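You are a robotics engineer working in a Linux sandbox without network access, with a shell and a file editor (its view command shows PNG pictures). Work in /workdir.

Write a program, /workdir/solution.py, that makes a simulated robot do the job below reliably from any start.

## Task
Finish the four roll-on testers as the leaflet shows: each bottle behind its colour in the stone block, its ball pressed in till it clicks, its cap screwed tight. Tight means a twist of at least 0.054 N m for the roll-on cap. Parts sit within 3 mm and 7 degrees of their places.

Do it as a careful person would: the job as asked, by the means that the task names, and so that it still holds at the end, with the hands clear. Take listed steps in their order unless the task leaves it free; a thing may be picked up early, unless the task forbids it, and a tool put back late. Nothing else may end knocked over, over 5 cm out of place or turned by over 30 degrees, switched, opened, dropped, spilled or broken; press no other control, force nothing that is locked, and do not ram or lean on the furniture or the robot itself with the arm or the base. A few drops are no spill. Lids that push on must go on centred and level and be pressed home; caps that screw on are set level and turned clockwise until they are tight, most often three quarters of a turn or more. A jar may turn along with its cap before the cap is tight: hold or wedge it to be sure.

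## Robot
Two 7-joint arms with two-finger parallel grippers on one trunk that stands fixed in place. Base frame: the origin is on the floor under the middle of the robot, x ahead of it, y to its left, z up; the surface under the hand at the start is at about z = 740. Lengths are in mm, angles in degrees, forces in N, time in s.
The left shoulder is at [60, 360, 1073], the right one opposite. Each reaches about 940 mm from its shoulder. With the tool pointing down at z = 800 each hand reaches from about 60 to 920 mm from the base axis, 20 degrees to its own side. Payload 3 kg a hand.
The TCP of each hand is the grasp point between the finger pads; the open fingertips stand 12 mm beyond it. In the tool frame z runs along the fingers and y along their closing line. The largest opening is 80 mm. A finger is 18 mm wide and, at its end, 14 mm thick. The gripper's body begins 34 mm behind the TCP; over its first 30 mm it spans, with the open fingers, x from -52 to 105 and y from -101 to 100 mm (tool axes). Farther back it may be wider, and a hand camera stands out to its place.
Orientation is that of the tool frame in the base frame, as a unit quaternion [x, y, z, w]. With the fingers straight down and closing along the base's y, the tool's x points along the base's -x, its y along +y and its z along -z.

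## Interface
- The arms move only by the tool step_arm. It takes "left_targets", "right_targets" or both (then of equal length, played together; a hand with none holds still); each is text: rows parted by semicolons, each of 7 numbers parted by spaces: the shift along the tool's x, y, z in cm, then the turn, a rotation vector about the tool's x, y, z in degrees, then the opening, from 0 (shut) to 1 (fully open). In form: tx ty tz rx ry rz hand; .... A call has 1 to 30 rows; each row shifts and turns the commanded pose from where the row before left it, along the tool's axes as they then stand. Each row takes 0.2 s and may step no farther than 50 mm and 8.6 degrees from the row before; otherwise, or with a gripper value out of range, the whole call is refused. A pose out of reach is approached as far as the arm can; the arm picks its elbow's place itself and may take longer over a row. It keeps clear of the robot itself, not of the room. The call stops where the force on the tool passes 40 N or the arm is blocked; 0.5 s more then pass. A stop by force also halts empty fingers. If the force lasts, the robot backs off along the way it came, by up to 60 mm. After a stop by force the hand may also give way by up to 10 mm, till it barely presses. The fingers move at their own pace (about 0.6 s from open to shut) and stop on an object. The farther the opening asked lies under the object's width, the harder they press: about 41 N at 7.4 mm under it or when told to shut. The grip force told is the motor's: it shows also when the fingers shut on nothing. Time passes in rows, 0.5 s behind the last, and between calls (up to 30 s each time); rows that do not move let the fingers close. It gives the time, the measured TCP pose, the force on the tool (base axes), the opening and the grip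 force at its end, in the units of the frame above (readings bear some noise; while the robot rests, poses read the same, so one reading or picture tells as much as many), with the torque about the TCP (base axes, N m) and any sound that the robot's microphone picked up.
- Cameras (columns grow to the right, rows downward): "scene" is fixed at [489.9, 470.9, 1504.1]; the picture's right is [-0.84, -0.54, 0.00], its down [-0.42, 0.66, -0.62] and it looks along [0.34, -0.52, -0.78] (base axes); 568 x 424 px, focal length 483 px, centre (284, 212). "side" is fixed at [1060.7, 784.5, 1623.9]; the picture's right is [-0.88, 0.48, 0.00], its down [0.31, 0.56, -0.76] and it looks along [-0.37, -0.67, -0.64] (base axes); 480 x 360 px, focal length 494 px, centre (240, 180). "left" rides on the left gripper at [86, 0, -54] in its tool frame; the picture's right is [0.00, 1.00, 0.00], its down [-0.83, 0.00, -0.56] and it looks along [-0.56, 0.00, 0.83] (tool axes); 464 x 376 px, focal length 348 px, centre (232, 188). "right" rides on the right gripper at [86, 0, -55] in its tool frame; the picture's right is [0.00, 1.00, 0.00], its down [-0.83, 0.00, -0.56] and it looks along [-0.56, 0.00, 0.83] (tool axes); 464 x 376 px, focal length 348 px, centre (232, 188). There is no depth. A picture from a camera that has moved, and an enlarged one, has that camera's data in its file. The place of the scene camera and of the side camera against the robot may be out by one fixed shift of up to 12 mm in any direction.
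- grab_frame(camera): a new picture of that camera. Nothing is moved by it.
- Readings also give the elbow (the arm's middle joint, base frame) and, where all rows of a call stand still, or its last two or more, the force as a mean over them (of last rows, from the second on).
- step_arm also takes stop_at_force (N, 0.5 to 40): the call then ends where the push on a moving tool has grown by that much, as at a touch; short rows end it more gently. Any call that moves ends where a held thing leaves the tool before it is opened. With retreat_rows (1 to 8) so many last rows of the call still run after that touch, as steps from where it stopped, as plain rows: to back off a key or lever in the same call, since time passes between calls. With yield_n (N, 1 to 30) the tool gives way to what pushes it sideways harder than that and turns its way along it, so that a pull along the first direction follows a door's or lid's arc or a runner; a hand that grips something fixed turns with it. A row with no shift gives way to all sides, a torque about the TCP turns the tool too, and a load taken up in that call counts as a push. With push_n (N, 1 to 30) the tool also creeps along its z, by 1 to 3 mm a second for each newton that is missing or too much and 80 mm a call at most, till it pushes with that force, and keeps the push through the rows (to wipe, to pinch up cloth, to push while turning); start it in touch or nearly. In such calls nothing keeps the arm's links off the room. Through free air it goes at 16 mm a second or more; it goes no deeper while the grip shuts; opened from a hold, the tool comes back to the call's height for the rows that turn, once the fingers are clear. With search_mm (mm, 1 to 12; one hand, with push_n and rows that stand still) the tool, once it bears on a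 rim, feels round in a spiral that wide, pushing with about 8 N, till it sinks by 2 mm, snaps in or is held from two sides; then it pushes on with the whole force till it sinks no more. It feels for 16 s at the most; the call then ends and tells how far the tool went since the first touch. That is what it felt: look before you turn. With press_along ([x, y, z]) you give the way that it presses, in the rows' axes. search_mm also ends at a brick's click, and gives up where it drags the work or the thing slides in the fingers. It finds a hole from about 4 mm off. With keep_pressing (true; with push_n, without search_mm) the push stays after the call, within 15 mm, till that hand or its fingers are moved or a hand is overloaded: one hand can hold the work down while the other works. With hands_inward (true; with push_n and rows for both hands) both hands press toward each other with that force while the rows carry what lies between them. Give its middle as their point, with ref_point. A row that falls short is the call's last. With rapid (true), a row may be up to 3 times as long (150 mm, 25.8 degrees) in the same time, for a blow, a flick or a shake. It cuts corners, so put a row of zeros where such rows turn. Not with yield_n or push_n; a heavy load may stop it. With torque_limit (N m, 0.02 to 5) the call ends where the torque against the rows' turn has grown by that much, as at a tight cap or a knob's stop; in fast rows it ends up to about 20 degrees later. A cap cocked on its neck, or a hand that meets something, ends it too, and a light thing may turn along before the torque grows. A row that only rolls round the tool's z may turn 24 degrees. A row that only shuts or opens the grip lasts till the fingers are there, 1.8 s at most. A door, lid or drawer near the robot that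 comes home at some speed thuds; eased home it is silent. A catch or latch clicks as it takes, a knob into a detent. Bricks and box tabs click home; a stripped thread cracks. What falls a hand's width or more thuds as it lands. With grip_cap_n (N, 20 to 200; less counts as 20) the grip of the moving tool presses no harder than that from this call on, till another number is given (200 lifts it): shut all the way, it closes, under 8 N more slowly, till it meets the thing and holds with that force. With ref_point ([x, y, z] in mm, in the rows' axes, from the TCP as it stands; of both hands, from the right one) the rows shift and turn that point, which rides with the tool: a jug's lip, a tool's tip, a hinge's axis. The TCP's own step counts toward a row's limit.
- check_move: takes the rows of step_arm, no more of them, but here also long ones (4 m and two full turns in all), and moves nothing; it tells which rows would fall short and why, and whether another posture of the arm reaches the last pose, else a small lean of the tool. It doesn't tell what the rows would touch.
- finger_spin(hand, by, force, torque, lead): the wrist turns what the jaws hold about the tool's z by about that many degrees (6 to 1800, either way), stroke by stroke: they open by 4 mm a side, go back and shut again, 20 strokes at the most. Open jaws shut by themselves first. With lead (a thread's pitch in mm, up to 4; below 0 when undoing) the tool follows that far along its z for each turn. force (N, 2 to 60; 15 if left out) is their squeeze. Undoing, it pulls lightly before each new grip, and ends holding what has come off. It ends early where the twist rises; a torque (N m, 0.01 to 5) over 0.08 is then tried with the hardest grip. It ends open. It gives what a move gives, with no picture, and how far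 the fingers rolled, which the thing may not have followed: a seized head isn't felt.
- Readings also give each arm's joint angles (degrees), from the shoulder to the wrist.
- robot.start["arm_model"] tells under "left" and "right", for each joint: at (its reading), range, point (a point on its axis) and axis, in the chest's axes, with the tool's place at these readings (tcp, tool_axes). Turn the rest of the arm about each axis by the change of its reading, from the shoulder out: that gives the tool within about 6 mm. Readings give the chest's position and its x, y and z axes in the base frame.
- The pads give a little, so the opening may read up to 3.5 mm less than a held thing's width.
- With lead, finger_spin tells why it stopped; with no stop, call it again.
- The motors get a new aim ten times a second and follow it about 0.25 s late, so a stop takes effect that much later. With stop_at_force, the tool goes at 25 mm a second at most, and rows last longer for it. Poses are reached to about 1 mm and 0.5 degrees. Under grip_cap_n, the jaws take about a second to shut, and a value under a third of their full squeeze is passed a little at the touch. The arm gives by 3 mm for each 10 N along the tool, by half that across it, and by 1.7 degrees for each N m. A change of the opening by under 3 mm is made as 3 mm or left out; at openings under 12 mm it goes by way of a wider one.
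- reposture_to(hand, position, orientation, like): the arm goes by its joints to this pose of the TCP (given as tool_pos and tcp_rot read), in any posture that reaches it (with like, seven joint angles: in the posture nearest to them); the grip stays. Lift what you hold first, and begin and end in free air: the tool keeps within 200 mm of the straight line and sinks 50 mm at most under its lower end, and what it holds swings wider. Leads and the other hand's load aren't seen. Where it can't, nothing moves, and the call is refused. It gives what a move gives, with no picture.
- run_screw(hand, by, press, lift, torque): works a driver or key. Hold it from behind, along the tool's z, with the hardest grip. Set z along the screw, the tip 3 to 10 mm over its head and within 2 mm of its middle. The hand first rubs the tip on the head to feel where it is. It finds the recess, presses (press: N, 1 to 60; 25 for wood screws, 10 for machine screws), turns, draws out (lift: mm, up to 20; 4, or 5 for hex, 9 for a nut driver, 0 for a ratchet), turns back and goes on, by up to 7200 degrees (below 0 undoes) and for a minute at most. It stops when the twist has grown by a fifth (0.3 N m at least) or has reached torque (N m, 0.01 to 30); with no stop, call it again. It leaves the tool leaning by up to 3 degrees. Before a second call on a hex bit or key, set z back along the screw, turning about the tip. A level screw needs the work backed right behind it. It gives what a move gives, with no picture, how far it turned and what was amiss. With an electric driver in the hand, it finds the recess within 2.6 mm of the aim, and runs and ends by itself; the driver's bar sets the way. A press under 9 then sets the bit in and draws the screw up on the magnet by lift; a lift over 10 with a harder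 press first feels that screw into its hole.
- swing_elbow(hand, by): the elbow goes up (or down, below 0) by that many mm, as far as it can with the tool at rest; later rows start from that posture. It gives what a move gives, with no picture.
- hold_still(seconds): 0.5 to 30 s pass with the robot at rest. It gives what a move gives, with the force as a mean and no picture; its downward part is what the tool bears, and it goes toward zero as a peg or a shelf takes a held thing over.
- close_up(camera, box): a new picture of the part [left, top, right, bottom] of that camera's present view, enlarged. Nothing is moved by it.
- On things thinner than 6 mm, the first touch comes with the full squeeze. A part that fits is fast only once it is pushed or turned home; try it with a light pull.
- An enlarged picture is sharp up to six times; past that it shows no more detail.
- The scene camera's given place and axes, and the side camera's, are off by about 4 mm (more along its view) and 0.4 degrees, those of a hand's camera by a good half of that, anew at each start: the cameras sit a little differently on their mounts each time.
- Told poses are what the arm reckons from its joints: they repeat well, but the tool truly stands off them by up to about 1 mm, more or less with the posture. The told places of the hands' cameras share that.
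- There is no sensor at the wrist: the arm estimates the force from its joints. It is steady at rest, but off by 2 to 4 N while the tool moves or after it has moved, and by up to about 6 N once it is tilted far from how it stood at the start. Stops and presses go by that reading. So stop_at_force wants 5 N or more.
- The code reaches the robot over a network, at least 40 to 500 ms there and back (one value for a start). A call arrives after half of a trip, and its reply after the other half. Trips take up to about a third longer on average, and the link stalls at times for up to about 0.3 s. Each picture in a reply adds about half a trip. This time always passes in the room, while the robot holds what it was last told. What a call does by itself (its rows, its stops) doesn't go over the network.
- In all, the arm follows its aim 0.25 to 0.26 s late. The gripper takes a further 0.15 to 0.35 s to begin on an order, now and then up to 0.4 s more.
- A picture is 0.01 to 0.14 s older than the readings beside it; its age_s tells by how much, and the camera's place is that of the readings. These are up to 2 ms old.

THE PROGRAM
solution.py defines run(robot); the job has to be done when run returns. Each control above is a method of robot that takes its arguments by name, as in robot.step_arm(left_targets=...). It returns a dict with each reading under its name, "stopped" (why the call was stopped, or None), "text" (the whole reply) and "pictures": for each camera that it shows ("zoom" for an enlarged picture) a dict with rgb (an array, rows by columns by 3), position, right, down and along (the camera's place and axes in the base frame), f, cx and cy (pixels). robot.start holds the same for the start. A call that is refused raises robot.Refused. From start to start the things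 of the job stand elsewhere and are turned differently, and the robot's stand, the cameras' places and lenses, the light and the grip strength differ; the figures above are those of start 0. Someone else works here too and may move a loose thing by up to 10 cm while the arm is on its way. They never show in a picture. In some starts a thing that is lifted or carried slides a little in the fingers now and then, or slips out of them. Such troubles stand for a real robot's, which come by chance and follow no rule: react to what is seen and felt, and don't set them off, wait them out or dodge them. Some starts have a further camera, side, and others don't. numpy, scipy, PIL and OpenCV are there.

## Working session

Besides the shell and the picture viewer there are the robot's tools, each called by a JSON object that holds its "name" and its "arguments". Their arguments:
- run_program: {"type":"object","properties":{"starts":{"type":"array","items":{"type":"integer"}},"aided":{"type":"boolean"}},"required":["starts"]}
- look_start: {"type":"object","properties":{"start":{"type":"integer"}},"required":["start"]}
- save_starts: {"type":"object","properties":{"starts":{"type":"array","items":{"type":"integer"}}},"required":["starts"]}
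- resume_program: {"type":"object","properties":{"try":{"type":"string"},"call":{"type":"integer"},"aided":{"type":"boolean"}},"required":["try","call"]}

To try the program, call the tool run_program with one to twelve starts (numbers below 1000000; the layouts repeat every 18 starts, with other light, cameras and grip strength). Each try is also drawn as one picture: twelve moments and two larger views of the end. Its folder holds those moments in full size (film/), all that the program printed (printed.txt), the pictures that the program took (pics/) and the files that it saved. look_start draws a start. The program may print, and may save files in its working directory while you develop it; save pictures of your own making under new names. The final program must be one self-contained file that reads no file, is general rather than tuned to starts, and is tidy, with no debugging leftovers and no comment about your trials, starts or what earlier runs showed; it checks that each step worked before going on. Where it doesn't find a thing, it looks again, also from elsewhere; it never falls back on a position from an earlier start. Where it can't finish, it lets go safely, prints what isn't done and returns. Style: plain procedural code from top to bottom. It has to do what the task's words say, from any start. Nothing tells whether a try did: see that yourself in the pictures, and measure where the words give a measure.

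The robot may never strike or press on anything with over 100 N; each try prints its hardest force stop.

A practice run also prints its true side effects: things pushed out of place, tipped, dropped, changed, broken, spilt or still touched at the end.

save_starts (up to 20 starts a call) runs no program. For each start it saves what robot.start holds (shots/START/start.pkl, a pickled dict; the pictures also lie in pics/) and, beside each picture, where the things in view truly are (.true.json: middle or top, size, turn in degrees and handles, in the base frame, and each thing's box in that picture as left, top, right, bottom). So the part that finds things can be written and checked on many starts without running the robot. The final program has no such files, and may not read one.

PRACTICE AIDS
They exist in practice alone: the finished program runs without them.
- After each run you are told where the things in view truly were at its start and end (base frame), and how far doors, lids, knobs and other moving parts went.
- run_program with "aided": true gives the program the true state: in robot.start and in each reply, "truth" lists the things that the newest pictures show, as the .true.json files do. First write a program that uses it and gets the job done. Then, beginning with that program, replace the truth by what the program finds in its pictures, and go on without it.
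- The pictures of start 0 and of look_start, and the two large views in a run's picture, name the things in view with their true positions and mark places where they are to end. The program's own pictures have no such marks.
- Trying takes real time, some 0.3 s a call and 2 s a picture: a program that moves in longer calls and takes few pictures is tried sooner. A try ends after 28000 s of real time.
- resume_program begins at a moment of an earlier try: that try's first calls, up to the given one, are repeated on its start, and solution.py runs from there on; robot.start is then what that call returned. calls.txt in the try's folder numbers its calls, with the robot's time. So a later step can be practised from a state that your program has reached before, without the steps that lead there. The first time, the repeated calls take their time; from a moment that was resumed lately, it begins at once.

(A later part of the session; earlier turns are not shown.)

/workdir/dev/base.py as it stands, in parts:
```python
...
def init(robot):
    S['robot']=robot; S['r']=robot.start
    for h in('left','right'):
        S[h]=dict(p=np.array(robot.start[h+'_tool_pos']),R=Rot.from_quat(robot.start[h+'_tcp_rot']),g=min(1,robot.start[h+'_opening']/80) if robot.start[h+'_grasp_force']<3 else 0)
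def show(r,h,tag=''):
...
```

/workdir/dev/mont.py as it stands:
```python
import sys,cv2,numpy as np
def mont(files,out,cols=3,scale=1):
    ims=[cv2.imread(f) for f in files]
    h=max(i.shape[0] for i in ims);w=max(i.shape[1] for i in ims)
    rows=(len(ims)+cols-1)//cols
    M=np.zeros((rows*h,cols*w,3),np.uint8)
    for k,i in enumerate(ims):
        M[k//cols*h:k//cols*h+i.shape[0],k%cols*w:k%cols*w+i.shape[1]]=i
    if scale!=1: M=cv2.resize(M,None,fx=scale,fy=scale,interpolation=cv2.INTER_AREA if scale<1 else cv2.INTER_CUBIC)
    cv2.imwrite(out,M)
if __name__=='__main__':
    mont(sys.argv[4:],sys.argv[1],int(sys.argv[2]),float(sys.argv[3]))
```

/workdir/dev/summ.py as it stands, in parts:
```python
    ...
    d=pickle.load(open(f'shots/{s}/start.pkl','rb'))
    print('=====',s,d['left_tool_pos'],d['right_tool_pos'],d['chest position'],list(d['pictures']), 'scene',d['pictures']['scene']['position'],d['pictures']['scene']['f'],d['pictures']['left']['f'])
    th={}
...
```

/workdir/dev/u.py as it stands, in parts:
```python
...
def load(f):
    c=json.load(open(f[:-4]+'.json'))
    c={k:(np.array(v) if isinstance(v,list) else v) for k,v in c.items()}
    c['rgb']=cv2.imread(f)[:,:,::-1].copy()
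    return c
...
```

View /workdir/view/a.png

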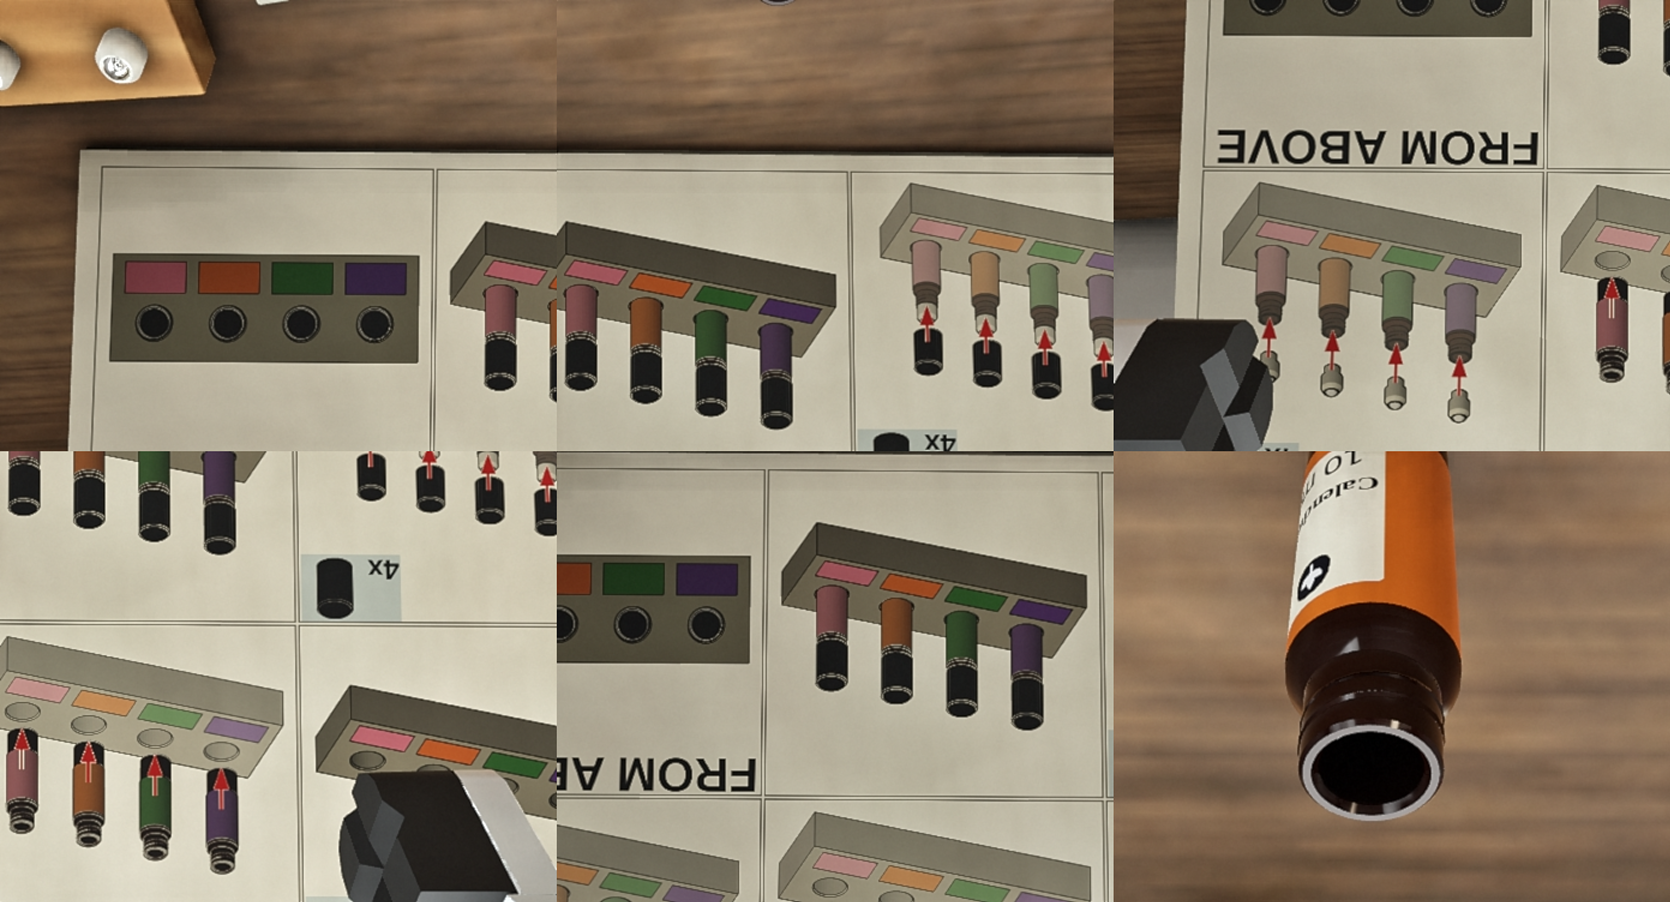

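```bash
cd /workdir && ls runs/002_start3/pics/*.png | xargs -n1 basename | tr '\n' ' '; python3 dev/mont.py view/a.png 4 1 $(ls runs/002_start3/pics/*.png | tail -n 12)
```

```text
000_left.png 000_right.png 000_scene.png 000_side.png 001_zoom.png 002_zoom.png 003_zoom.png 004_zoom.png 005_zoom.png 006_zoom.png 007_zoom.png 009_left.png 
```

View /workdir/view/a.png

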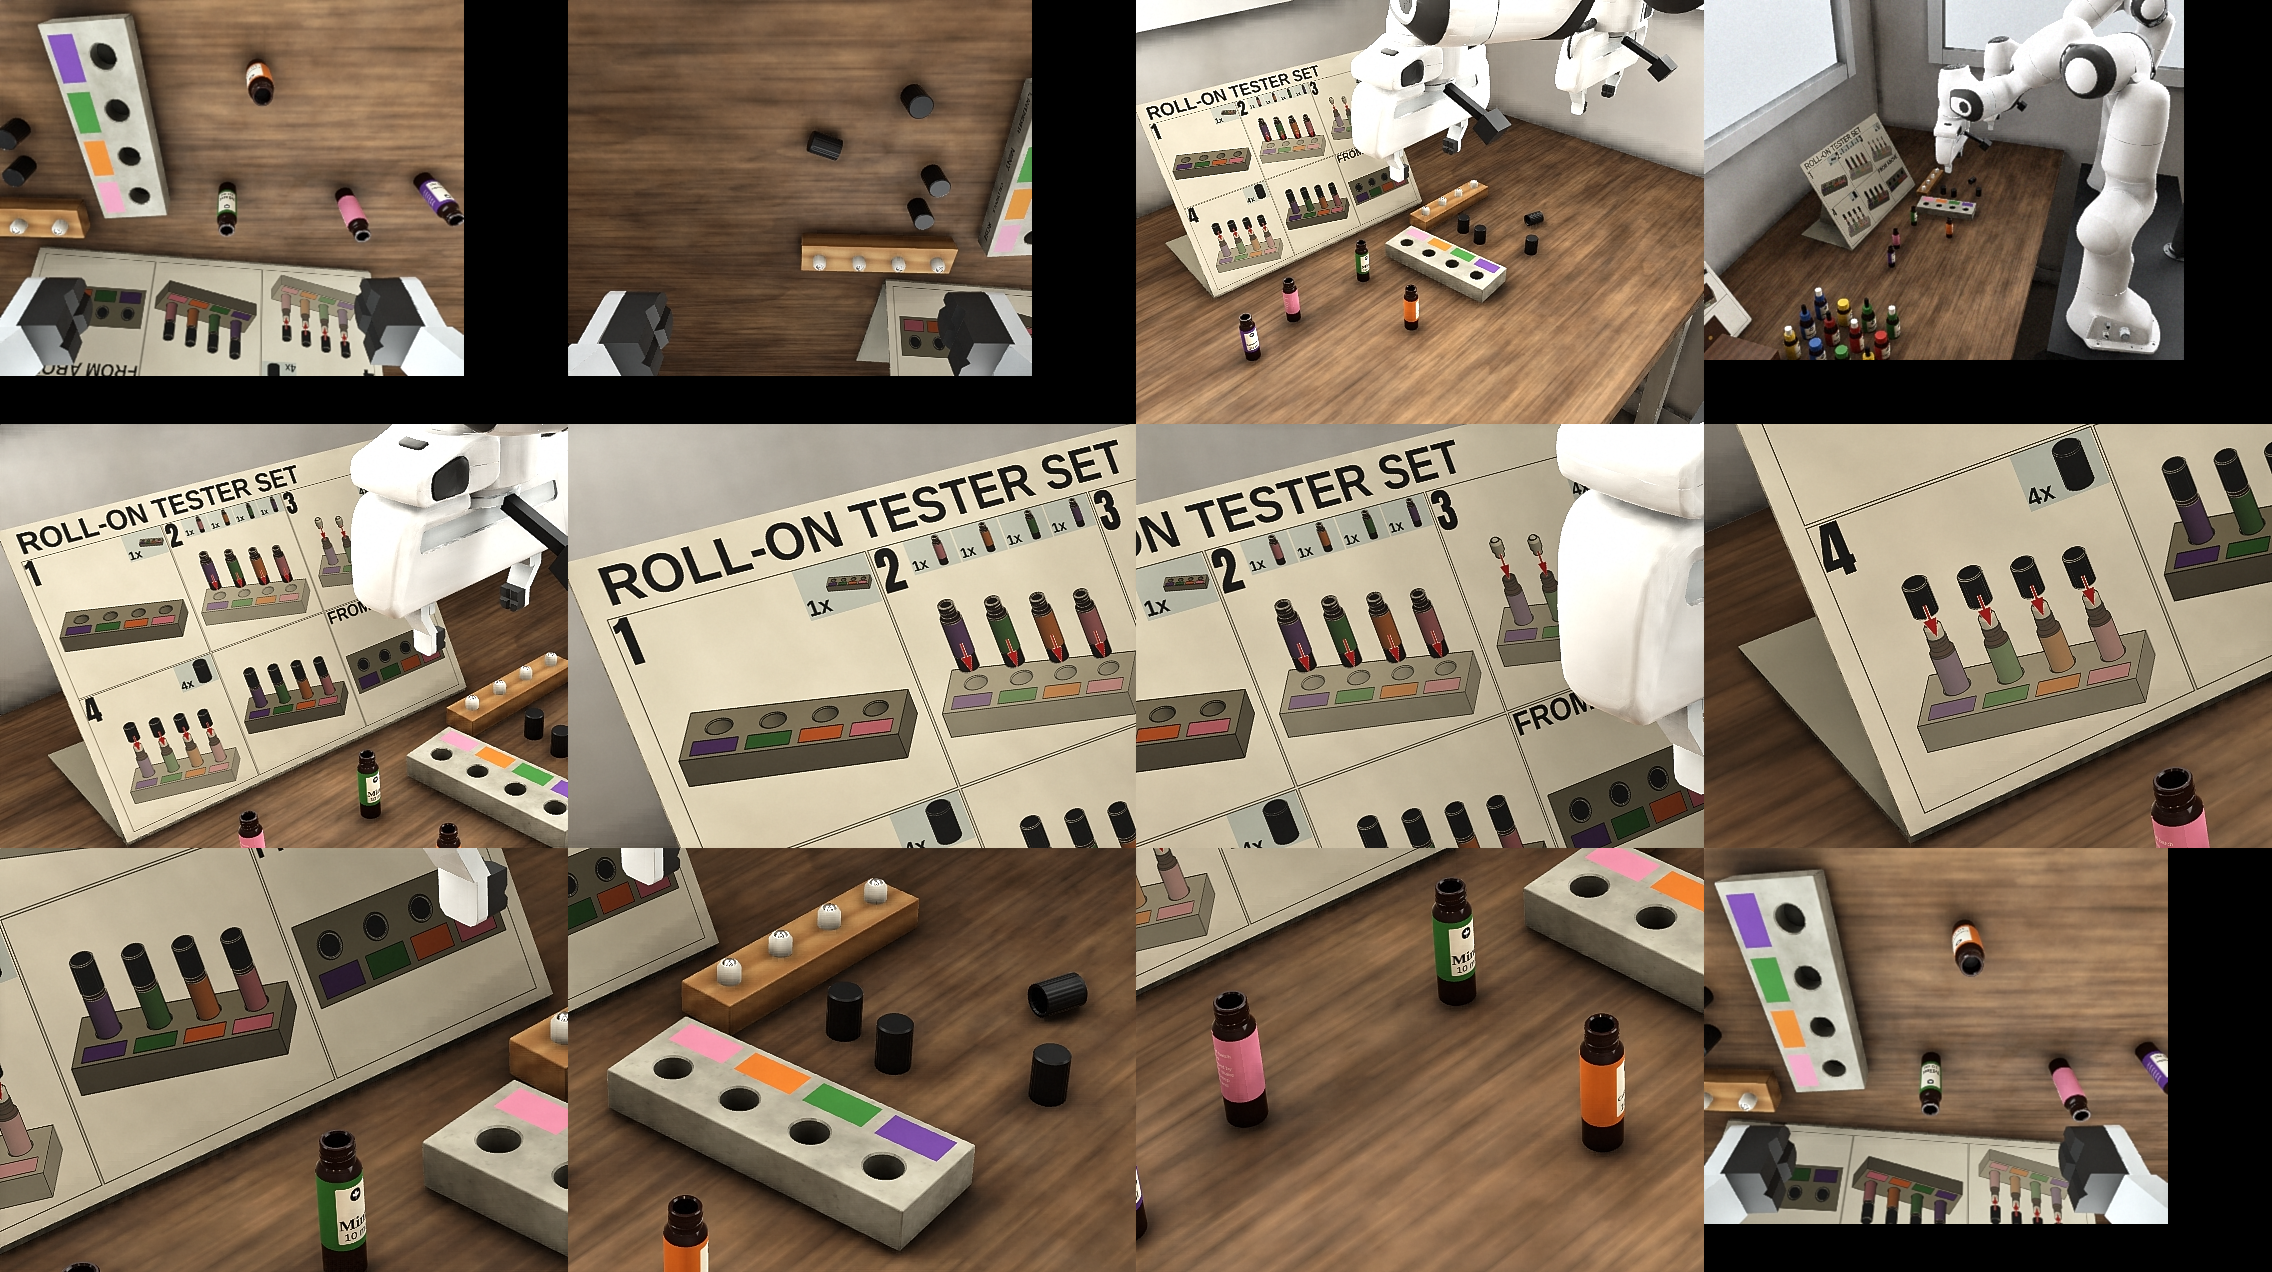

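```bash
cd /workdir && cat > src/10_head.py <<'E'
"""Finishes four roll-on testers: bottles into the stone block, balls pressed in, caps screwed tight.

Lengths are in mm, angles in degrees, forces in N. A pose is (x, y, z, yaw, tilt) in the base frame.
A part's pose gives its middle; its tilt is 0 when it stands and 90 or -90 when it lies.
A tool's pose gives its TCP; its tilt is 0 when the fingers point straight down, and the tilt turns it
about the fingers' closing line.
"""
import cv2
import numpy as np
from scipy.optimize import least_squares
from scipy.spatial.transform import Rotation

HANDS = ("left", "right")
SIDE = {"left": 1, "right": -1}
UP = np.array([0, 0, 1, 0, 0])
FINGERS_DOWN = np.diag([-1.0, 1.0, -1.0])

# The block's and the holder's poses give the middles of their tops, the leaflet's that of its front foot.
COLOURS = ("purple", "green", "orange", "pink")
BLOCK_SIZE = (192, 68, 28)
HOLES = np.array([[x, 10, 0] for x in (-69, -23, 23, 69)], float)
HOLE_RADIUS, HOLE_DEPTH = 10.3, 18
PATCH_Y, PATCH_SIZE = -19.5, (37.5, 20)
HOLDER_SIZE = (176, 40, 22)
SOCKETS = np.array([[x, 0, 0] for x in (-67.5, -22.5, 22.5, 67.5)], float)
LEAFLET_WIDTH, LEAFLET_DEPTH, LEAFLET_HEIGHT, LEAFLET_SLOPE = 420, 193, 265, 1.88

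# Each part is round. pieces: its convex pieces, as (height over its middle, radius);
# grip: the height of the TCP over its middle; seat: the height of its middle over the block when it is home.
PARTS = {
    "bottle": dict(length=70, radius=10, grip=14, seat=17,
                   pieces=[[(-35, 9.2), (-34, 10), (20, 10), (23, 7.5)], [(23, 7.5), (27, 7.9), (35, 7.4)]]),
    "ball": dict(length=22, radius=7, grip=11, seat=55,
                 pieces=[[(-3, 6.9), (6, 6.9), (9.3, 5), (11, 2)], [(-11, 5), (-3, 5.4)]]),
    "cap": dict(length=29, radius=10.5, grip=10.5, seat=56,
                pieces=[[(-14.5, 10.4), (13.2, 10.4), (14.5, 9.2)]]),
}
STEM = 8


class Trouble(Exception):
    """A step did not go as it should."""


def turn_of(pose):
    """Rotation matrices of one pose or of an array of poses."""
    pose = np.asarray(pose, float)
    yaw, tilt = np.radians(pose[..., 3]), np.radians(pose[..., 4])
    cy, sy, ct, st = np.cos(yaw), np.sin(yaw), np.cos(tilt), np.sin(tilt)
    rows = [cy * ct, -sy, -cy * st, sy * ct, cy, -sy * st, st, 0 * st, ct]
    return np.stack(rows, -1).reshape(*pose.shape[:-1], 3, 3)


def to_base(pose, points):
    """Points given in the frame of a pose (or of each of many poses), in the base frame."""
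    pose = np.asarray(pose, float)
    return np.atleast_2d(points) @ np.swapaxes(turn_of(pose), -1, -2) + pose[..., None, :3]


def to_frame(pose, points):
    return (points - pose[:3]) @ turn_of(pose)


def wrap(angle):
    return (angle + 180) % 360 - 180


def bearing(vector):
    return np.degrees(np.arctan2(vector[..., 1], vector[..., 0]))


def apart(one, other):
    """Distance as seen from above."""
    return np.hypot(one[..., 0] - other[..., 0], one[..., 1] - other[..., 1])


def grid(*axes):
    return np.stack(np.meshgrid(*axes, indexing="ij"), -1).reshape(-1, len(axes)).astype(float)
E
cat > src/20_motion.py <<'E'
# ---------------------------------------------------------------- moving the arms

def make_rig(robot):
    start = robot.start
    chest, axes = np.array(start["chest position"]), np.array(start["chest axes"])
    return dict(robot=robot, reply=start,
                shoulder={hand: chest + start["arm_model"][hand]["point"][0] @ axes for hand in HANDS},
                opening={hand: 80.0 for hand in HANDS},
                mount={hand: np.zeros(6) for hand in HANDS},
                wood={hand: None for hand in HANDS})


def reading(rig, hand, name):
    return np.array(rig["reply"][f"{hand}_{name}"])


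def tool_pose(rig, hand):
    """The measured pose, with the yaw counted the way the wrist has wound."""
    position = reading(rig, hand, "tool_pos")
    turn = Rotation.from_quat(reading(rig, hand, "tcp_rot")).as_matrix() @ FINGERS_DOWN
    wound = bearing(position - rig["shoulder"][hand]) + SIDE[hand] * reading(rig, hand, "joint angles")[6]
    yaw = wound + wrap(np.degrees(np.arctan2(-turn[0, 1], turn[1, 1])) - wound)
    return np.array([*position, yaw, np.degrees(np.arctan2(turn[2, 0], turn[2, 2]))])


def between(start, poses, step, turn):
    """Poses from start through the given ones, at most step and turn from each other."""
    path = []
    for pose in poses:
        gap = pose - start
        count = int(np.ceil(max(np.linalg.norm(gap[:3]) / step, np.hypot(*gap[3:]) / turn, 1)))
        path += [start + gap * (k + 1) / count for k in range(count)]
        start = pose
    return np.array(path)


def rows_along(rig, hand, path):
    """The rows that take the tool from where it stands along a path."""
    position = reading(rig, hand, "tool_pos")
    facing = Rotation.from_quat(reading(rig, hand, "tcp_rot")).as_matrix()
    rows = []
    for pose in path:
        turn = turn_of(pose) @ FINGERS_DOWN
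        rows.append([*(pose[:3] - position) @ facing / 10,
                     *Rotation.from_matrix(facing.T @ turn).as_rotvec(degrees=True)])
        position, facing = pose[:3], turn
    return rows


def as_targets(rig, hand, rows):
    opening = rig["opening"][hand] / 80
    return {f"{hand}_targets": ";".join(" ".join(f"{value:.4f}" for value in (*row, opening)) for row in rows)}


def play(rig, hand, rows, **options):
    """Plays rows; gives the reason if they were stopped."""
    for first in range(0, len(rows), 30):
        rig["reply"] = rig["robot"].step_arm(**as_targets(rig, hand, rows[first:first + 30]), **options)
        if rig["reply"]["stopped"]:
            break
    return rig["reply"]["stopped"]


def still(count):
    return [[0] * 6] * count


def move(rig, hand, poses, step=45, tolerance=0.8):
    """Goes through the poses in free air and makes sure of the last one."""
    for _ in range(3):
        path = between(tool_pose(rig, hand), poses, step, 8)
        stopped = play(rig, hand, rows_along(rig, hand, path) + still(1))
        if stopped:
            raise Trouble(f"the {hand} arm was stopped: {stopped}")
        miss = tool_pose(rig, hand) - poses[-1]
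        off, turned = np.linalg.norm(miss[:3]), np.hypot(*miss[3:])
        if off < tolerance and turned < tolerance:
            return
        if off > 20 or turned > 6:
            break
        poses = poses[-1:]
    if off > 2.5 or turned > 2:
        raise Trouble(f"the {hand} arm fell short by {off:.0f} mm and {turned:.0f} degrees")


def rows_up(rig, hand, rise, step):
    """Rows that go straight up (or down, below 0), whatever small error the pose has."""
    count = int(np.ceil(abs(rise) / step))
    upward = Rotation.from_quat(reading(rig, hand, "tcp_rot")).inv().apply([0, 0, rise / count / 10])
    return [[*upward, 0, 0, 0]] * count


def set_opening(rig, hand, opening):
    """Opens or shuts the fingers; gives the opening that they reach."""
    rig["opening"][hand] = float(opening)
    play(rig, hand, still(3))
    return reading(rig, hand, "opening")


def can_reach(rig, hand, poses):
    start = tool_pose(rig, hand)
    for step, turn in ((100, 20), (200, 40), (400, 80)):
        path = between(start, poses, step, turn)
        if len(path) <= 30:
            break
    try:
        verdict = rig["robot"].check_move(**as_targets(rig, hand, rows_along(rig, hand, path)))
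    except rig["robot"].Refused:
        return False
    return not verdict.get(f"{hand} hand would fall short")


# ---------------------------------------------------------------- keeping clear of things

def box_points(xs, ys, zs, spacing):
    """Points on the faces of a box."""
    axes = [np.linspace(low, high, int(np.ceil((high - low) / spacing)) + 1) for low, high in (xs, ys, zs)]
    points = grid(*axes)
    return points[((points == points.min(0)) | (points == points.max(0))).any(1)]


def hand_points(opening):
    """Points on the fingers, and on the rest of the hand with its camera and wrist, in the tool frame."""
    finger = np.vstack([box_points((-9, 9), (0, 14), (-9, 12), 6), box_points((-10, 10), (0, 20), (-22, -14), 7),
                        box_points((-10, 10), (0, 26), (-34, -26), 7)]) + [0, opening / 2, 0]
    rest = [box_points((-22, 22), (-101, 101), (-50, -34), 11), box_points((-32, 32), (-101, 101), (-115, -60), 22),
            box_points((-52, -28), (-15, 15), (-85, -47), 12), box_points((72, 114), (-18, 18), (-90, -48), 11),
            box_points((40, 72), (-8, 8), (-115, -80), 16), box_points((-55, 55), (-95, 95), (-160, -120), 28),
            box_points((-50, 50), (-50, 50), (-260, -180), 33)]
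    return np.vstack([finger, finger * [1, -1, 1]]), np.vstack(rest)


def part_points(kind):
    rings = [ring for piece in PARTS[kind]["pieces"] for ring in piece]
    angles = np.radians(np.arange(0, 360, 30))
    return np.array([[r * np.cos(a), r * np.sin(a), s] for s, r in rings for a in angles])


def prism(pose, half_x, half_y, radius, top, slope=0.0):
    """An obstacle: a rounded rectangle on the table, raised to a top that may rise along its y."""
    return dict(pose=np.array([*pose[:2], 0, pose[3], 0]), half=(half_x, half_y), radius=radius, top=top, slope=slope)


def part_prism(part):
    length, radius, pose = PARTS[part["kind"]]["length"], PARTS[part["kind"]]["radius"], part["pose"]
    if abs(abs(pose[4]) - 90) > 45:
        return prism(pose, 0, 0, radius, pose[2] + length / 2)
    return prism(pose, length / 2, radius, 0, pose[2] + radius)


def obstacles(world, but=()):
    """All that stands on the table, without the parts in but."""
    found = [part_prism(part) for part in world["loose"] + fitted_parts(world)
             if not any(apart(part["pose"], other["pose"]) < 6 for other in but)]
    for name, size in (("block", BLOCK_SIZE), ("holder", HOLDER_SIZE)):
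        if world[name] is not None:
            found.append(prism(world[name], size[0] / 2, size[1] / 2, 0, world[name][2]))
    if world["leaflet"] is not None:
        middle = [*to_base(world["leaflet"], [0, LEAFLET_DEPTH / 2, 0])[0], *world["leaflet"][3:]]
        found.append(prism(middle, LEAFLET_WIDTH / 2, LEAFLET_DEPTH / 2, 0, world["table"] + LEAFLET_HEIGHT,
                           LEAFLET_SLOPE))
    return found


def distance_to(things, table, points):
    """For each set of points, the least distance to the things."""
    least = np.full(points.shape[:-2], 100.0)
    low, high = points.reshape(-1, 3).min(0), points.reshape(-1, 3).max(0)
    for thing in things:
        span = np.hypot(*thing["half"]) + thing["radius"] + 30
        if thing["top"] < low[2] - 30 or (np.abs(np.clip(thing["pose"][:3], low, high) - thing["pose"][:3])[:2] > span).any():
            continue
        local = to_frame(thing["pose"], points)
        beside = np.hypot(*[np.maximum(np.abs(local[..., k]) - thing["half"][k], 0) for k in (0, 1)]) - thing["radius"]
        above = local[..., 2] - thing["top"]
        if thing["slope"]:
            face = table + thing["slope"] * (local[..., 1] + thing["half"][1])
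            above = np.maximum(above, (local[..., 2] - face) / np.hypot(1, thing["slope"]))
        least = np.minimum(least, np.hypot(np.maximum(beside, 0), np.maximum(above, 0)).min(-1))
    return least


def clearance(rig, hand, world, poses, opening, but=(), load=None):
    """How far the hand, and what it holds, stays from everything at each of the poses."""
    poses = np.atleast_2d(poses)
    fingers, rest = [to_base(poses, points @ FINGERS_DOWN) for points in hand_points(opening)]
    things = obstacles(world, but)
    least = np.minimum(distance_to(things, world["table"], fingers), distance_to(things, world["table"], rest) - 2)
    least = np.minimum(least, rest[..., 2].min(1) - world["table"] - 2)
    least = np.minimum(least, distance_to(things, world["table"], wrist_point(rig, hand, poses)[:, None]) - 65 + 30)
    if load is not None:
        held = to_base(held_pose(poses, load), part_points(load["kind"]))
        least = np.minimum(least, np.minimum(distance_to(things, world["table"], held), held[..., 2].min(1) - world["table"]))
    return least


def wrist_point(rig, hand, poses):
    """Where the forearm ends: behind the tool, and off its axis toward the shoulder."""
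    axis = turn_of(poses)[..., 2]
    behind = poses[..., :3] + 207 * axis
    inward = rig["shoulder"][hand] - behind
    inward -= axis * (inward * axis).sum(-1, keepdims=True)
    return behind + 88 * inward / np.linalg.norm(inward, axis=-1, keepdims=True)


def slack(rig, hand, poses):
    """How far each pose lies inside the arm's reach and the wrist's winding; below 0, it lies outside."""
    stretch = np.linalg.norm(wrist_point(rig, hand, poses) - rig["shoulder"][hand], axis=-1)
    wound = SIDE[hand] * (poses[..., 3] - bearing(poses[..., :3] - rig["shoulder"][hand]))
    return np.minimum(np.minimum(715 - stretch, stretch - 280), 3 * np.minimum(105 - wound, wound + 195))


def route(rig, hand, world, start, end, load=None):
    """Poses that lead from start to end: up, across over all that is in the way, and down."""
    for level in np.arange(world["table"] + 110, world["table"] + 420, 20):
        corners = [pose + UP * max(level - pose[2], 0) for pose in (start, end)]
        across = between(corners[0], corners, 15, 8)
        opening = 20 if load else max(rig["opening"][hand], 40)
        if clearance(rig, hand, world, across, opening, load=load).min() > 15:
            break
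    return [pose for pose, before in zip(corners + [end], [start] + corners) if np.abs(pose - before).max() > 0.01] or [end]


def travel(rig, hand, world, pose, load=None, tolerance=0.8):
    move(rig, hand, route(rig, hand, world, tool_pose(rig, hand), pose, load), tolerance=tolerance)


def park(rig, hand, world):
    pose = np.array([430, 400 * SIDE[hand], world["table"] + 320, 0, 0])
    if np.abs(tool_pose(rig, hand) - pose).max() > 10:
        travel(rig, hand, world, pose, tolerance=5)


def other(hand):
    return HANDS[1 - HANDS.index(hand)]


def held_pose(tool, load):
    """The pose of a held part. A load keeps the part's middle and tilt as seen from the tool's pose."""
    tool = np.asarray(tool, float)
    middle = to_base(tool, load["offset"])[..., 0, :]
    return np.concatenate([middle, tool[..., 3:] + [0, load["tilt"]]], -1)


def seat_pose(world, slot, kind):
    """Where a part sits when it is home."""
    return np.array([*to_base(world["block"], HOLES[slot] + [0, 0, PARTS[kind]["seat"]])[0], 0, 0])


def fitted_parts(world):
    return [dict(kind=kind, colour=COLOURS[slot], pose=seat_pose(world, slot, kind) + UP * rise)
            for slot, stack in enumerate(world["stacks"]) for kind, rise in stack.items()]
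E
grep -rn "fall short" runs/00*/printed.txt | head -5 | cut -c1-400
```

```text
runs/002_start3/printed.txt:25:{'stopped': None, 'text': 'left hand would fall short: row 2, 3 (row 2: the arm is stretched; short by 95.0 mm and 0.0 degrees; no clear posture reaches the last pose from here)', 'left hand would fall short': 'row 2, 3 (row 2: the arm is stretched; short by 95.0 mm and 0.0 degrees; no clear posture reaches the last pose from here)', 'truth': [{'name': 'stone tester 
```

```bash
cd /workdir && python3 - <<'E'
import re
s=open('src/20_motion.py').read()
old=s[s.index("    least = np.minimum(distance_to(things, world[\"table\"], fingers)"):s.index("    if load is not None:\n        held")]
new='''    rest = np.concatenate([rest, wrist_point(rig, hand, poses)[:, None] + WRIST], 1)
    least = np.minimum(distance_to(things, world["table"], fingers), distance_to(things, world["table"], rest) - 2)
    least = np.minimum(least, rest[..., 2].min(1) - world["table"])
'''
s=s.replace(old,new)
s=s.replace('''def hand_points(opening):''','''WRIST = box_points((-1, 1), (-1, 1), (-1, 1), 0.5)
WRIST *= 65 / np.linalg.norm(WRIST, axis=1, keepdims=True)


def hand_points(opening):''')
open('src/20_motion.py','w').write(s)
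E
cat > src/50_plan.py <<'E'
# ---------------------------------------------------------------- choosing how to hold a part

YAWS = np.arange(-240, 241, 15)
OPEN_BY = 14


def lies(part):
    return abs(abs(part["pose"][4]) - 90) < 45


def approach_opening(kind):
    return 2 * PARTS[kind]["radius"] + OPEN_BY


def pad_drop(tilt):
    """How far the fingertips reach under the TCP."""
    return 12 * np.cos(np.radians(tilt)) + 9 * abs(np.sin(np.radians(tilt)))


def grasp_pose(part, yaw, tilt):
    """The tool's pose round a part, and the load that this grip gives."""
    shape, pose = PARTS[part["kind"]], part["pose"].copy()
    if lies(part):
        turns = round((yaw - pose[3]) / 180)
        pose[3:] = pose[3] + 180 * turns, wrap(pose[4] * (-1) ** turns)
        point = to_base(pose, [0, 0, shape["grip"] - 4])[0]
        point[2] = max(point[2], pose[2] - shape["radius"] + pad_drop(tilt) + 2.5)
    else:
        pose[3] = yaw
        point = pose[:3] + [0, 0, shape["grip"]]
        if part["kind"] == "ball":
            point[2] += pad_drop(tilt) - pad_drop(0)
    tool = np.array([*point, pose[3], tilt])
    return tool, dict(kind=part["kind"], offset=to_frame(tool, pose[:3]), tilt=pose[4] - tilt)


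def release_pose(goal, load, yaw):
    """The tool's pose that brings a load to the goal."""
    tool = np.array([0, 0, 0, yaw, wrap(goal[4] - load["tilt"])], float)
    tool[:3] = goal[:3] - to_base(tool, load["offset"])[0]
    return tool


def backed_off(poses, rise):
    """Poses drawn back along the fingers till they stand higher by rise."""
    axis = turn_of(poses)[..., 2]
    return poses + np.concatenate([axis * rise / axis[..., 2:], 0 * poses[..., 3:]], -1)


def look_rise(part):
    """How far over its grip the hand stands to look at a part."""
    return 50 if part["kind"] == "bottle" and not lies(part) else 38


def place_rise(kind):
    """How far over its place a held part waits while the hand looks."""
    return {"bottle": HOLE_DEPTH, "ball": STEM, "cap": 25}[kind] + 28


def pose_costs(rig, hand, world, poses, kind, but, rise, load=None):
    """What speaks against each pose and against the way down to it; infinite where it cannot be."""
    waiting = backed_off(poses, rise)
    room = np.minimum(slack(rig, hand, poses), slack(rig, hand, waiting))
    costs = np.full(len(poses), np.inf)
    inside = room > 0
    if inside.any():
        poses, waiting, opening = poses[inside], waiting[inside], approach_opening(kind)
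        gap = np.minimum(clearance(rig, hand, world, poses, opening, but),
                         clearance(rig, hand, world, waiting, opening, but, load))
        if abs(poses[0, 4]) > 10:
            gap = np.minimum(gap, clearance(rig, hand, world, (poses + waiting) / 2, opening, but))
        wound = SIDE[hand] * (poses[:, 3] - bearing(poses[:, :3] - rig["shoulder"][hand]))
        costs[inside] = (np.where(gap > 1.5, 80 / np.maximum(gap, 1), np.inf) + 0.4 * np.maximum(30 - room[inside], 0)
                         + 0.2 * np.abs(poses[:, 4]) + 0.01 * np.abs(wound))
    return costs


def grasp_options(rig, hand, world, part):
    """For each tilt and way of holding: the tool's poses, their costs and the load."""
    if lies(part):
        choices = [(part["pose"][3] + flip + np.array([-360, 0, 360]), tilt) for flip in (0, 180)
                   for tilt in range(-50, 36, 5)]
    else:
        choices = [(YAWS, tilt) for tilt in (0, 8, -8, 16, -16, 24, -24, 32, -32, 40, -40)]
    for yaws, tilt in choices:
        poses, loads = zip(*[grasp_pose(part, yaw, tilt) for yaw in yaws])
        costs = pose_costs(rig, hand, world, np.array(poses), part["kind"], [part], look_rise(part))
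        if np.isfinite(costs).any():
            yield np.array(poses), costs, loads[0]


def release_options(rig, hand, world, load, goal, but):
    poses = np.array([release_pose(goal, load, yaw) for yaw in YAWS])
    if abs(poses[0, 4]) > 65:
        return poses, np.full(len(poses), np.inf)
    return poses, pose_costs(rig, hand, world, poses, load["kind"], but, place_rise(load["kind"]), load)


def plans_for(rig, world, part, goals):
    """Ways to take the part to one of the goals, the best first."""
    plans = []
    for hand in HANDS:
        for grasps, grasp_costs, load in grasp_options(rig, hand, world, part):
            for goal in goals:
                releases, release_costs = release_options(rig, hand, world, load, goal, [part, dict(pose=goal)])
                costs = grasp_costs[:, None] + release_costs + 0.01 * np.abs(grasps[:, None, 3] - releases[:, 3])
                costs += 0.02 * np.maximum(-SIDE[hand] * (part["pose"][1] + goal[1]), 0)
                for _ in range(3):
                    i, j = np.unravel_index(costs.argmin(), costs.shape)
                    if np.isfinite(costs[i, j]):
                        plans.append(dict(cost=costs[i, j], hand=hand, grasp=grasps[i], release=releases[j],
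                                          load=load, goal=goal))
                    costs[max(i - 1, 0):i + 2, max(j - 1, 0):j + 2] = np.inf
    return sorted(plans, key=lambda plan: plan["cost"])
E
cat > dev/build.py <<'E'
import sys,glob
def build(extra=(),out='solution.py',skip=()):
    parts=[open(f).read().rstrip('\n') for f in sorted(glob.glob('/workdir/src/*.py')) if not any(k in f for k in skip)]+[open(f).read().rstrip('\n') for f in extra]
    open('/workdir/'+out,'w').write('\n\n\n'.join(parts)+'\n')
if __name__=='__main__': build(sys.argv[1:])
E
cat > dev/lib.py <<'E'
import sys,glob,json,pickle,time
for _f in sorted(glob.glob('/workdir/src/*.py')): exec(compile(open(_f).read(),_f,'exec'))
exec(open('/workdir/dev/tw.py').read())
np.set_printoptions(precision=2,suppress=True,linewidth=200)
def truth(s):
    th={}
    for ss in (s%18,s%18+18):
      for f in glob.glob(f'/workdir/shots/{ss}/pics/*.true.json'):
        for t in json.load(open(f))['things']:
            if not any(t['name']==k[0] and np.linalg.norm(np.subtract(t['centre'],k[1]))<5 for k in th): th[(t['name'],tuple(t['centre']))]=t
    return list(th.values())
def fake_rig(s):
    class R: start=pickle.load(open(f'/workdir/shots/{s}/start.pkl','rb'))
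    return make_rig(R)
def save(f,rgb): cv2.imwrite(f,np.ascontiguousarray(rgb[:,:,::-1]) if rgb.ndim==3 else rgb)
E
cat > dev/tw.py <<'E'
NAMES={'lave':'purple','mint':'green','cale':'orange','rose':'pink'}
def true_part(t):
    n=t['name']; c=np.array(t['centre'],float)
    pose=np.array([*c,t['yaw'],-t['tilt']],float)
    if 'roll-on bottle' in n: return dict(kind='bottle',colour=NAMES[n[:4]],pose=pose)
    if n=='roller ball': return dict(kind='ball',colour=None,pose=pose)
    if n=='roll-on cap': return dict(kind='cap',colour=None,pose=pose)
def true_world(T):
    w=dict(table=740.,block=None,holder=None,leaflet=None,loose=[],stacks=[{} for _ in range(4)])
    for t in T:
        n=t['name']; c=np.array(t['centre'],float); p=true_part(t)
        if p:
            if p['kind']=='cap' and p['pose'][2]<760: p['pose'][2]=750.4 if t['tilt']>45 else 754.5
            w['loose'].append(p)
        elif 'block' in n: w['block']=np.array([*c[:2],768,t['yaw'],0])
        elif 'holder' in n: w['holder']=np.array([*c[:2],762,t['yaw'],0])
        elif 'leaflet' in n: w['leaflet']=np.array([*to_base([*c[:2],740,t['yaw'],0],[0,-96.5,0])[0],t['yaw'],0])
    return w
E
cat > dev/t_plan.py <<'E'
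from lib import *
for s in range(18):
    rig=fake_rig(s); w=true_world(truth(s)); print('start',s,'leaf',w['leaflet'],'block',w['block'],len(w['loose']))
    t0=time.time()
    for kind in ('bottle','ball','cap'):
        out=[]
        for slot in range(4):
            c=[p for p in w['loose'] if p['kind']==kind and (kind!='bottle' or p['colour']==COLOURS[slot])]
            if not c: out.append('missing'); continue
            p=c[0]; P=plans_for(rig,w,p,[seat_pose(w,slot,kind)])
            out.append('%s%s c%.0f g%.0f/%.0f r%.0f/%.0f'%('L:' if lies(p) else '',P[0]['hand'][0],P[0]['cost'],*P[0]['grasp'][3:],*P[0]['release'][3:]) if P else 'NONE%s'%p['pose'])
            w['loose']=[q for q in w['loose'] if q is not p]; w['stacks'][slot][kind]=0
        print('  ',kind,' | '.join(out))
    print('   %.1fs'%(time.time()-t0))
E
cd dev && python3 t_plan.py
```

```text
start 0 leaf None block [747. -18. 768. 163.   0.] 12
   bottle r c17 g0/16 r0/16 | r c12 g60/8 r15/8 | l c9 g-30/8 r-30/8 | l c6 g-15/0 r-15/0
   ball r c50 g45/16 r-15/16 | r c46 g-15/0 r-15/0 | r c43 g-15/0 r-15/0 | r c43 g-15/0 r-15/0
   cap r c17 g45/16 r15/16 | r c8 g15/0 r-15/0 | NONE[602.   21.  750.4 -34.  -90. ] | L:l c28 g-116/-35 r-30/55
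   4.3s
start 1 leaf [730.5  85.  740.  -90.    0. ] block [611.  34. 768.  65.   0.] 12
   bottle l c8 g15/0 r-30/0 | l c10 g15/0 r60/0 | l c8 g-30/0 r-105/0 | l c8 g30/0 r60/0
   ball r c44 g30/0 r60/0 | r c44 g30/0 r60/0 | r c44 g30/0 r60/0 | r c44 g30/0 r60/0
   cap r c7 g30/0 r60/0 | r c9 g135/0 r60/0 | NONE[504.  -39.  750.4  -6.  -90. ] | L:r c46 g-62/-25 r-30/65
   6.9s
start 2 leaf None block [659. -34. 768.  10.   0.] 12
   bottle l c8 g-60/0 r-60/0 | l c7 g-15/0 r0/0 | l c6 g0/0 r0/0 | l c6 g0/0 r0/0
   ball r c43 g15/0 r15/0 | r c43 g15/0 r15/0 | r c43 g15/0 r15/0 | r c43 g15/0 r15/0
   cap r c10 g105/0 r15/0 | r c5 g30/0 r15/0 | L:r c48 g99/-30 r105/60 | r c6 g0/0 r15/0
   6.4s
start 3 leaf [757.03  87.09 740.   -96.     0.  ] block [572.   5. 768.   4.   0.] 12
   bottle l c7 g-45/0 r-45/0 | l c8 g-45/0 r0/0 | l c7 g-60/0 r0/0 | l c6 g0/0 r0/0
   ball r c43 g0/0 r0/0 | r c43 g15/0 r15/0 | r c43 g15/0 r15/0 | r c43 g15/0 r15/0
   cap r c11 g135/0 r15/0 | r c7 g75/0 r15/0 | r c6 g30/0 r15/0 | NONE[ 540.  -208.   750.4 -110.   -90. ]
   8.9s
start 4 leaf [843.22  89.24 740.   -83.     0.  ] block [642.  69. 768. -63.   0.] 12
   bottle l c9 g60/0 r0/0 | l c8 g-30/0 r-60/0 | l c8 g-30/0 r-60/0 | l c6 g-60/0 r-60/0
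   ball r c45 g30/0 r105/0 | r c45 g30/0 r105/0 | r c44 g-30/0 r-60/0 | r c44 g-45/0 r-60/0
   cap l c6 g30/0 r-60/0 | r c6 g-15/0 r-45/0 | L:r c48 g88/25 r210/-65 | r c6 g60/0 r120/0
   7.0s
start 5 leaf None block [572.  31. 768. 159.   0.] 12
   bottle l c5 g-30/0 r-30/0 | l c10 g30/0 r-15/0 | l c7 g-45/0 r-30/0 | l c6 g-15/0 r-15/0
   ball l c49 g-30/16 r-30/16 | r c47 g0/8 r-15/8 | r c44 g-15/0 r-15/0 | r c44 g-15/0 r-15/0
   cap l c6 g-30/0 r-30/0 | r c6 g-15/0 r-15/0 | r c5 g30/0 r-15/0 | L:r c28 g160/-35 r0/55
   6.9s
start 6 leaf [765.74  85.73 740.   -94.     0.  ] block [588.  26. 768. -68.   0.] 12
   bottle l c7 g-15/0 r-15/0 | l c9 g-30/0 r-60/0 | l c11 g-75/0 r-75/0 | l c6 g-60/0 r-60/0
   ball r c45 g30/0 r105/0 | r c44 g45/0 r105/0 | r c44 g30/0 r105/0 | r c45 g-60/0 r-60/0
   cap r c7 g75/0 r105/0 | L:r c51 g3/-25 r15/65 | L:l c46 g-106/-25 r15/65 | r c6 g75/0 r105/0
   7.7s
start 7 leaf [755.74  52.73 740.   -94.     0.  ] block [599.  65. 768. -20.   0.] 12
   bottle l c5 g-30/0 r-30/0 | l c8 g-15/0 r-15/0 | l c8 g30/0 r-15/0 | l c6 g-15/0 r-15/0
   ball r c44 g-15/0 r-15/0 | r c44 g-15/0 r-15/0 | r c44 g-15/0 r-15/0 | r c44 g-15/0 r-15/0
   cap L:r c35 g95/-30 r30/60 | l c7 g-30/0 r-30/0 | l c5 g-60/0 r-30/0 | r c5 g-15/0 r-15/0
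   6.9s
start 8 leaf [811.03   1.09 740.   -96.     0.  ] block [ 642.   87.  768. -142.    0.] 12
   bottle l c9 g15/0 r0/0 | l c9 g-30/0 r30/0 | l c7 g-15/0 r30/0 | l c8 g30/0 r30/0
   ball r c48 g30/8 r30/8 | r c43 g15/0 r30/0 | r c43 g15/0 r30/0 | r c43 g15/0 r30/0
   cap l c8 g-60/0 r30/0 | r c7 g0/0 r30/0 | NONE[517.  -46.  750.4 -21.  -90. ] | r c4 g30/0 r30/0
   6.3s
start 9 leaf [778.87 -66.59 740.   -95.     0.  ] block [652.  71. 768. -77.   0.] 12
   bottle l c7 g-15/0 r-15/0 | l c9 g-90/0 r-75/0 | l c7 g-30/0 r-75/0 | l c7 g-75/0 r-75/0
   ball r c45 g45/0 r105/0 | r c44 g30/0 r105/0 | r c44 g30/0 r105/0 | r c44 g15/0 r105/0
   cap l c7 g-30/0 r-75/0 | l c6 g0/0 r-75/0 | r c6 g75/0 r105/0 | r c6 g45/0 r105/0
   7.9s
start 10 leaf None block [ 538.  113.  768. -154.    0.] 12
   bottle l c6 g-15/0 r-15/0 | l c10 g45/0 r30/0 | l c9 g15/0 r15/0 | l c7 g-30/0 r15/0
   ball l c44 g-15/0 r15/0 | r c43 g30/0 r30/0 | r c43 g30/0 r30/0 | r c43 g15/0 r30/0
   cap r c9 g105/0 r30/0 | r c6 g30/0 r30/0 | r c4 g30/0 r30/0 | L:r c31 g113/25 r195/-65
   7.3s
start 11 leaf [ 809.97   82.76  740.   -100.      0.  ] block [566.  32. 768. 160.   0.] 12
   bottle l c8 g15/0 r-30/0 | l c10 g0/0 r-15/0 | l c7 g-45/0 r-30/0 | l c6 g-15/0 r-15/0
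   ball r c44 g-15/0 r-15/0 | r c44 g-15/0 r-15/0 | r c44 g-15/0 r-15/0 | r c44 g0/0 r-15/0
   cap r c7 g45/0 r-15/0 | r c6 g-15/0 r-15/0 | r c7 g60/0 r-15/0 | r c5 g30/0 r-15/0
   8.9s
start 12 leaf [824.51 119.68 740.   -91.     0.  ] block [695. 102. 768.  -4.   0.] 12
   bottle l c11 g-75/0 r-75/0 | l c9 g30/0 r0/0 | l c8 g-45/0 r-15/0 | l c6 g0/0 r0/0
   ball r c43 g0/0 r0/0 | r c44 g0/0 r0/0 | r c50 g15/16 r15/16 | r c54 g15/24 r30/24
   cap NONE[691.  -31.  750.4  -9.  -90. ] | l c5 g-15/0 r-15/0 | l c5 g-30/0 r-15/0 | l c5 g-45/0 r-15/0
   6.0s
start 13 leaf [ 821.27   76.41  740.   -101.      0.  ] block [579.  17. 768.  40.   0.] 12
   bottle l c8 g-75/0 r-75/0 | l c10 g45/0 r45/0 | l c8 g-15/0 r30/0 | l c7 g0/0 r30/0
   ball r c43 g30/0 r30/0 | r c43 g30/0 r30/0 | r c43 g30/0 r30/0 | r c43 g15/0 r30/0
   cap L:l c57 g37/-25 r30/65 | r c5 g30/0 r45/0 | r c7 g45/0 r45/0 | r c4 g30/0 r45/0
   8.5s
start 14 leaf None block [739.  43. 768. 168.   0.] 12
   bottle l c12 g-30/16 r-30/16 | l c14 g-90/0 r-15/0 | l c9 g-45/0 r-15/0 | l c6 g-15/0 r-15/0
   ball r c53 g15/24 r15/24 | r c48 g15/8 r15/8 | r c43 g0/0 r0/0 | r c43 g0/0 r0/0
   cap L:r c74 g-36/-25 r60/65 | r c11 g75/8 r15/8 | l c7 g-75/0 r-15/0 | r c5 g-15/0 r-15/0
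   5.0s
start 15 leaf [820.69  -9.1  740.   -81.     0.  ] block [635.  52. 768. -17.   0.] 12
   bottle l c10 g60/0 r-15/0 | l c6 g-15/0 r-15/0 | l c7 g-30/0 r-30/0 | l c6 g-30/0 r-30/0
   ball r c44 g15/0 r-15/0 | r c44 g-15/0 r-15/0 | r c44 g-15/0 r-15/0 | r c43 g0/0 r-15/0
   cap L:r c29 g162/25 r165/-65 | L:r c43 g160/-25 r75/65 | L:l c54 g-88/-25 r-105/65 | r c5 g-15/0 r-15/0
   7.1s
start 16 leaf [775.63 -64.05 740.   -87.     0.  ] block [ 636.   21.  768. -123.    0.] 12
   bottle l c11 g-60/0 r-60/0 | l c9 g0/0 r45/0 | l c7 g0/0 r45/0 | l c7 g15/0 r45/0
   ball r c43 g30/0 r45/0 | r c43 g30/0 r45/0 | r c44 g15/0 r45/0 | r c44 g15/0 r45/0
   cap r c6 g15/0 r45/0 | L:r c47 g38/25 r150/-65 | L:r c47 g79/25 r150/-65 | r c5 g30/0 r60/0
   6.8s
start 17 leaf [801.32  83.   740.   -70.     0.  ] block [ 606.  -25.  768. -100.    0.] 12
   bottle l c6 g-45/0 r-45/0 | l c7 g-30/0 r-90/0 | l c8 g-75/0 r-90/0 | l c9 g-15/0 r-90/0
   ball r c44 g45/0 r75/0 | r c44 g45/0 r75/0 | r c44 g45/0 r75/0 | r c44 g45/0 r75/0
   cap L:r c38 g98/-30 r-45/60 | L:r c43 g-53/-25 r-15/65 | r c5 g45/0 r75/0 | r c5 g15/0 r75/0
   6.5s
```

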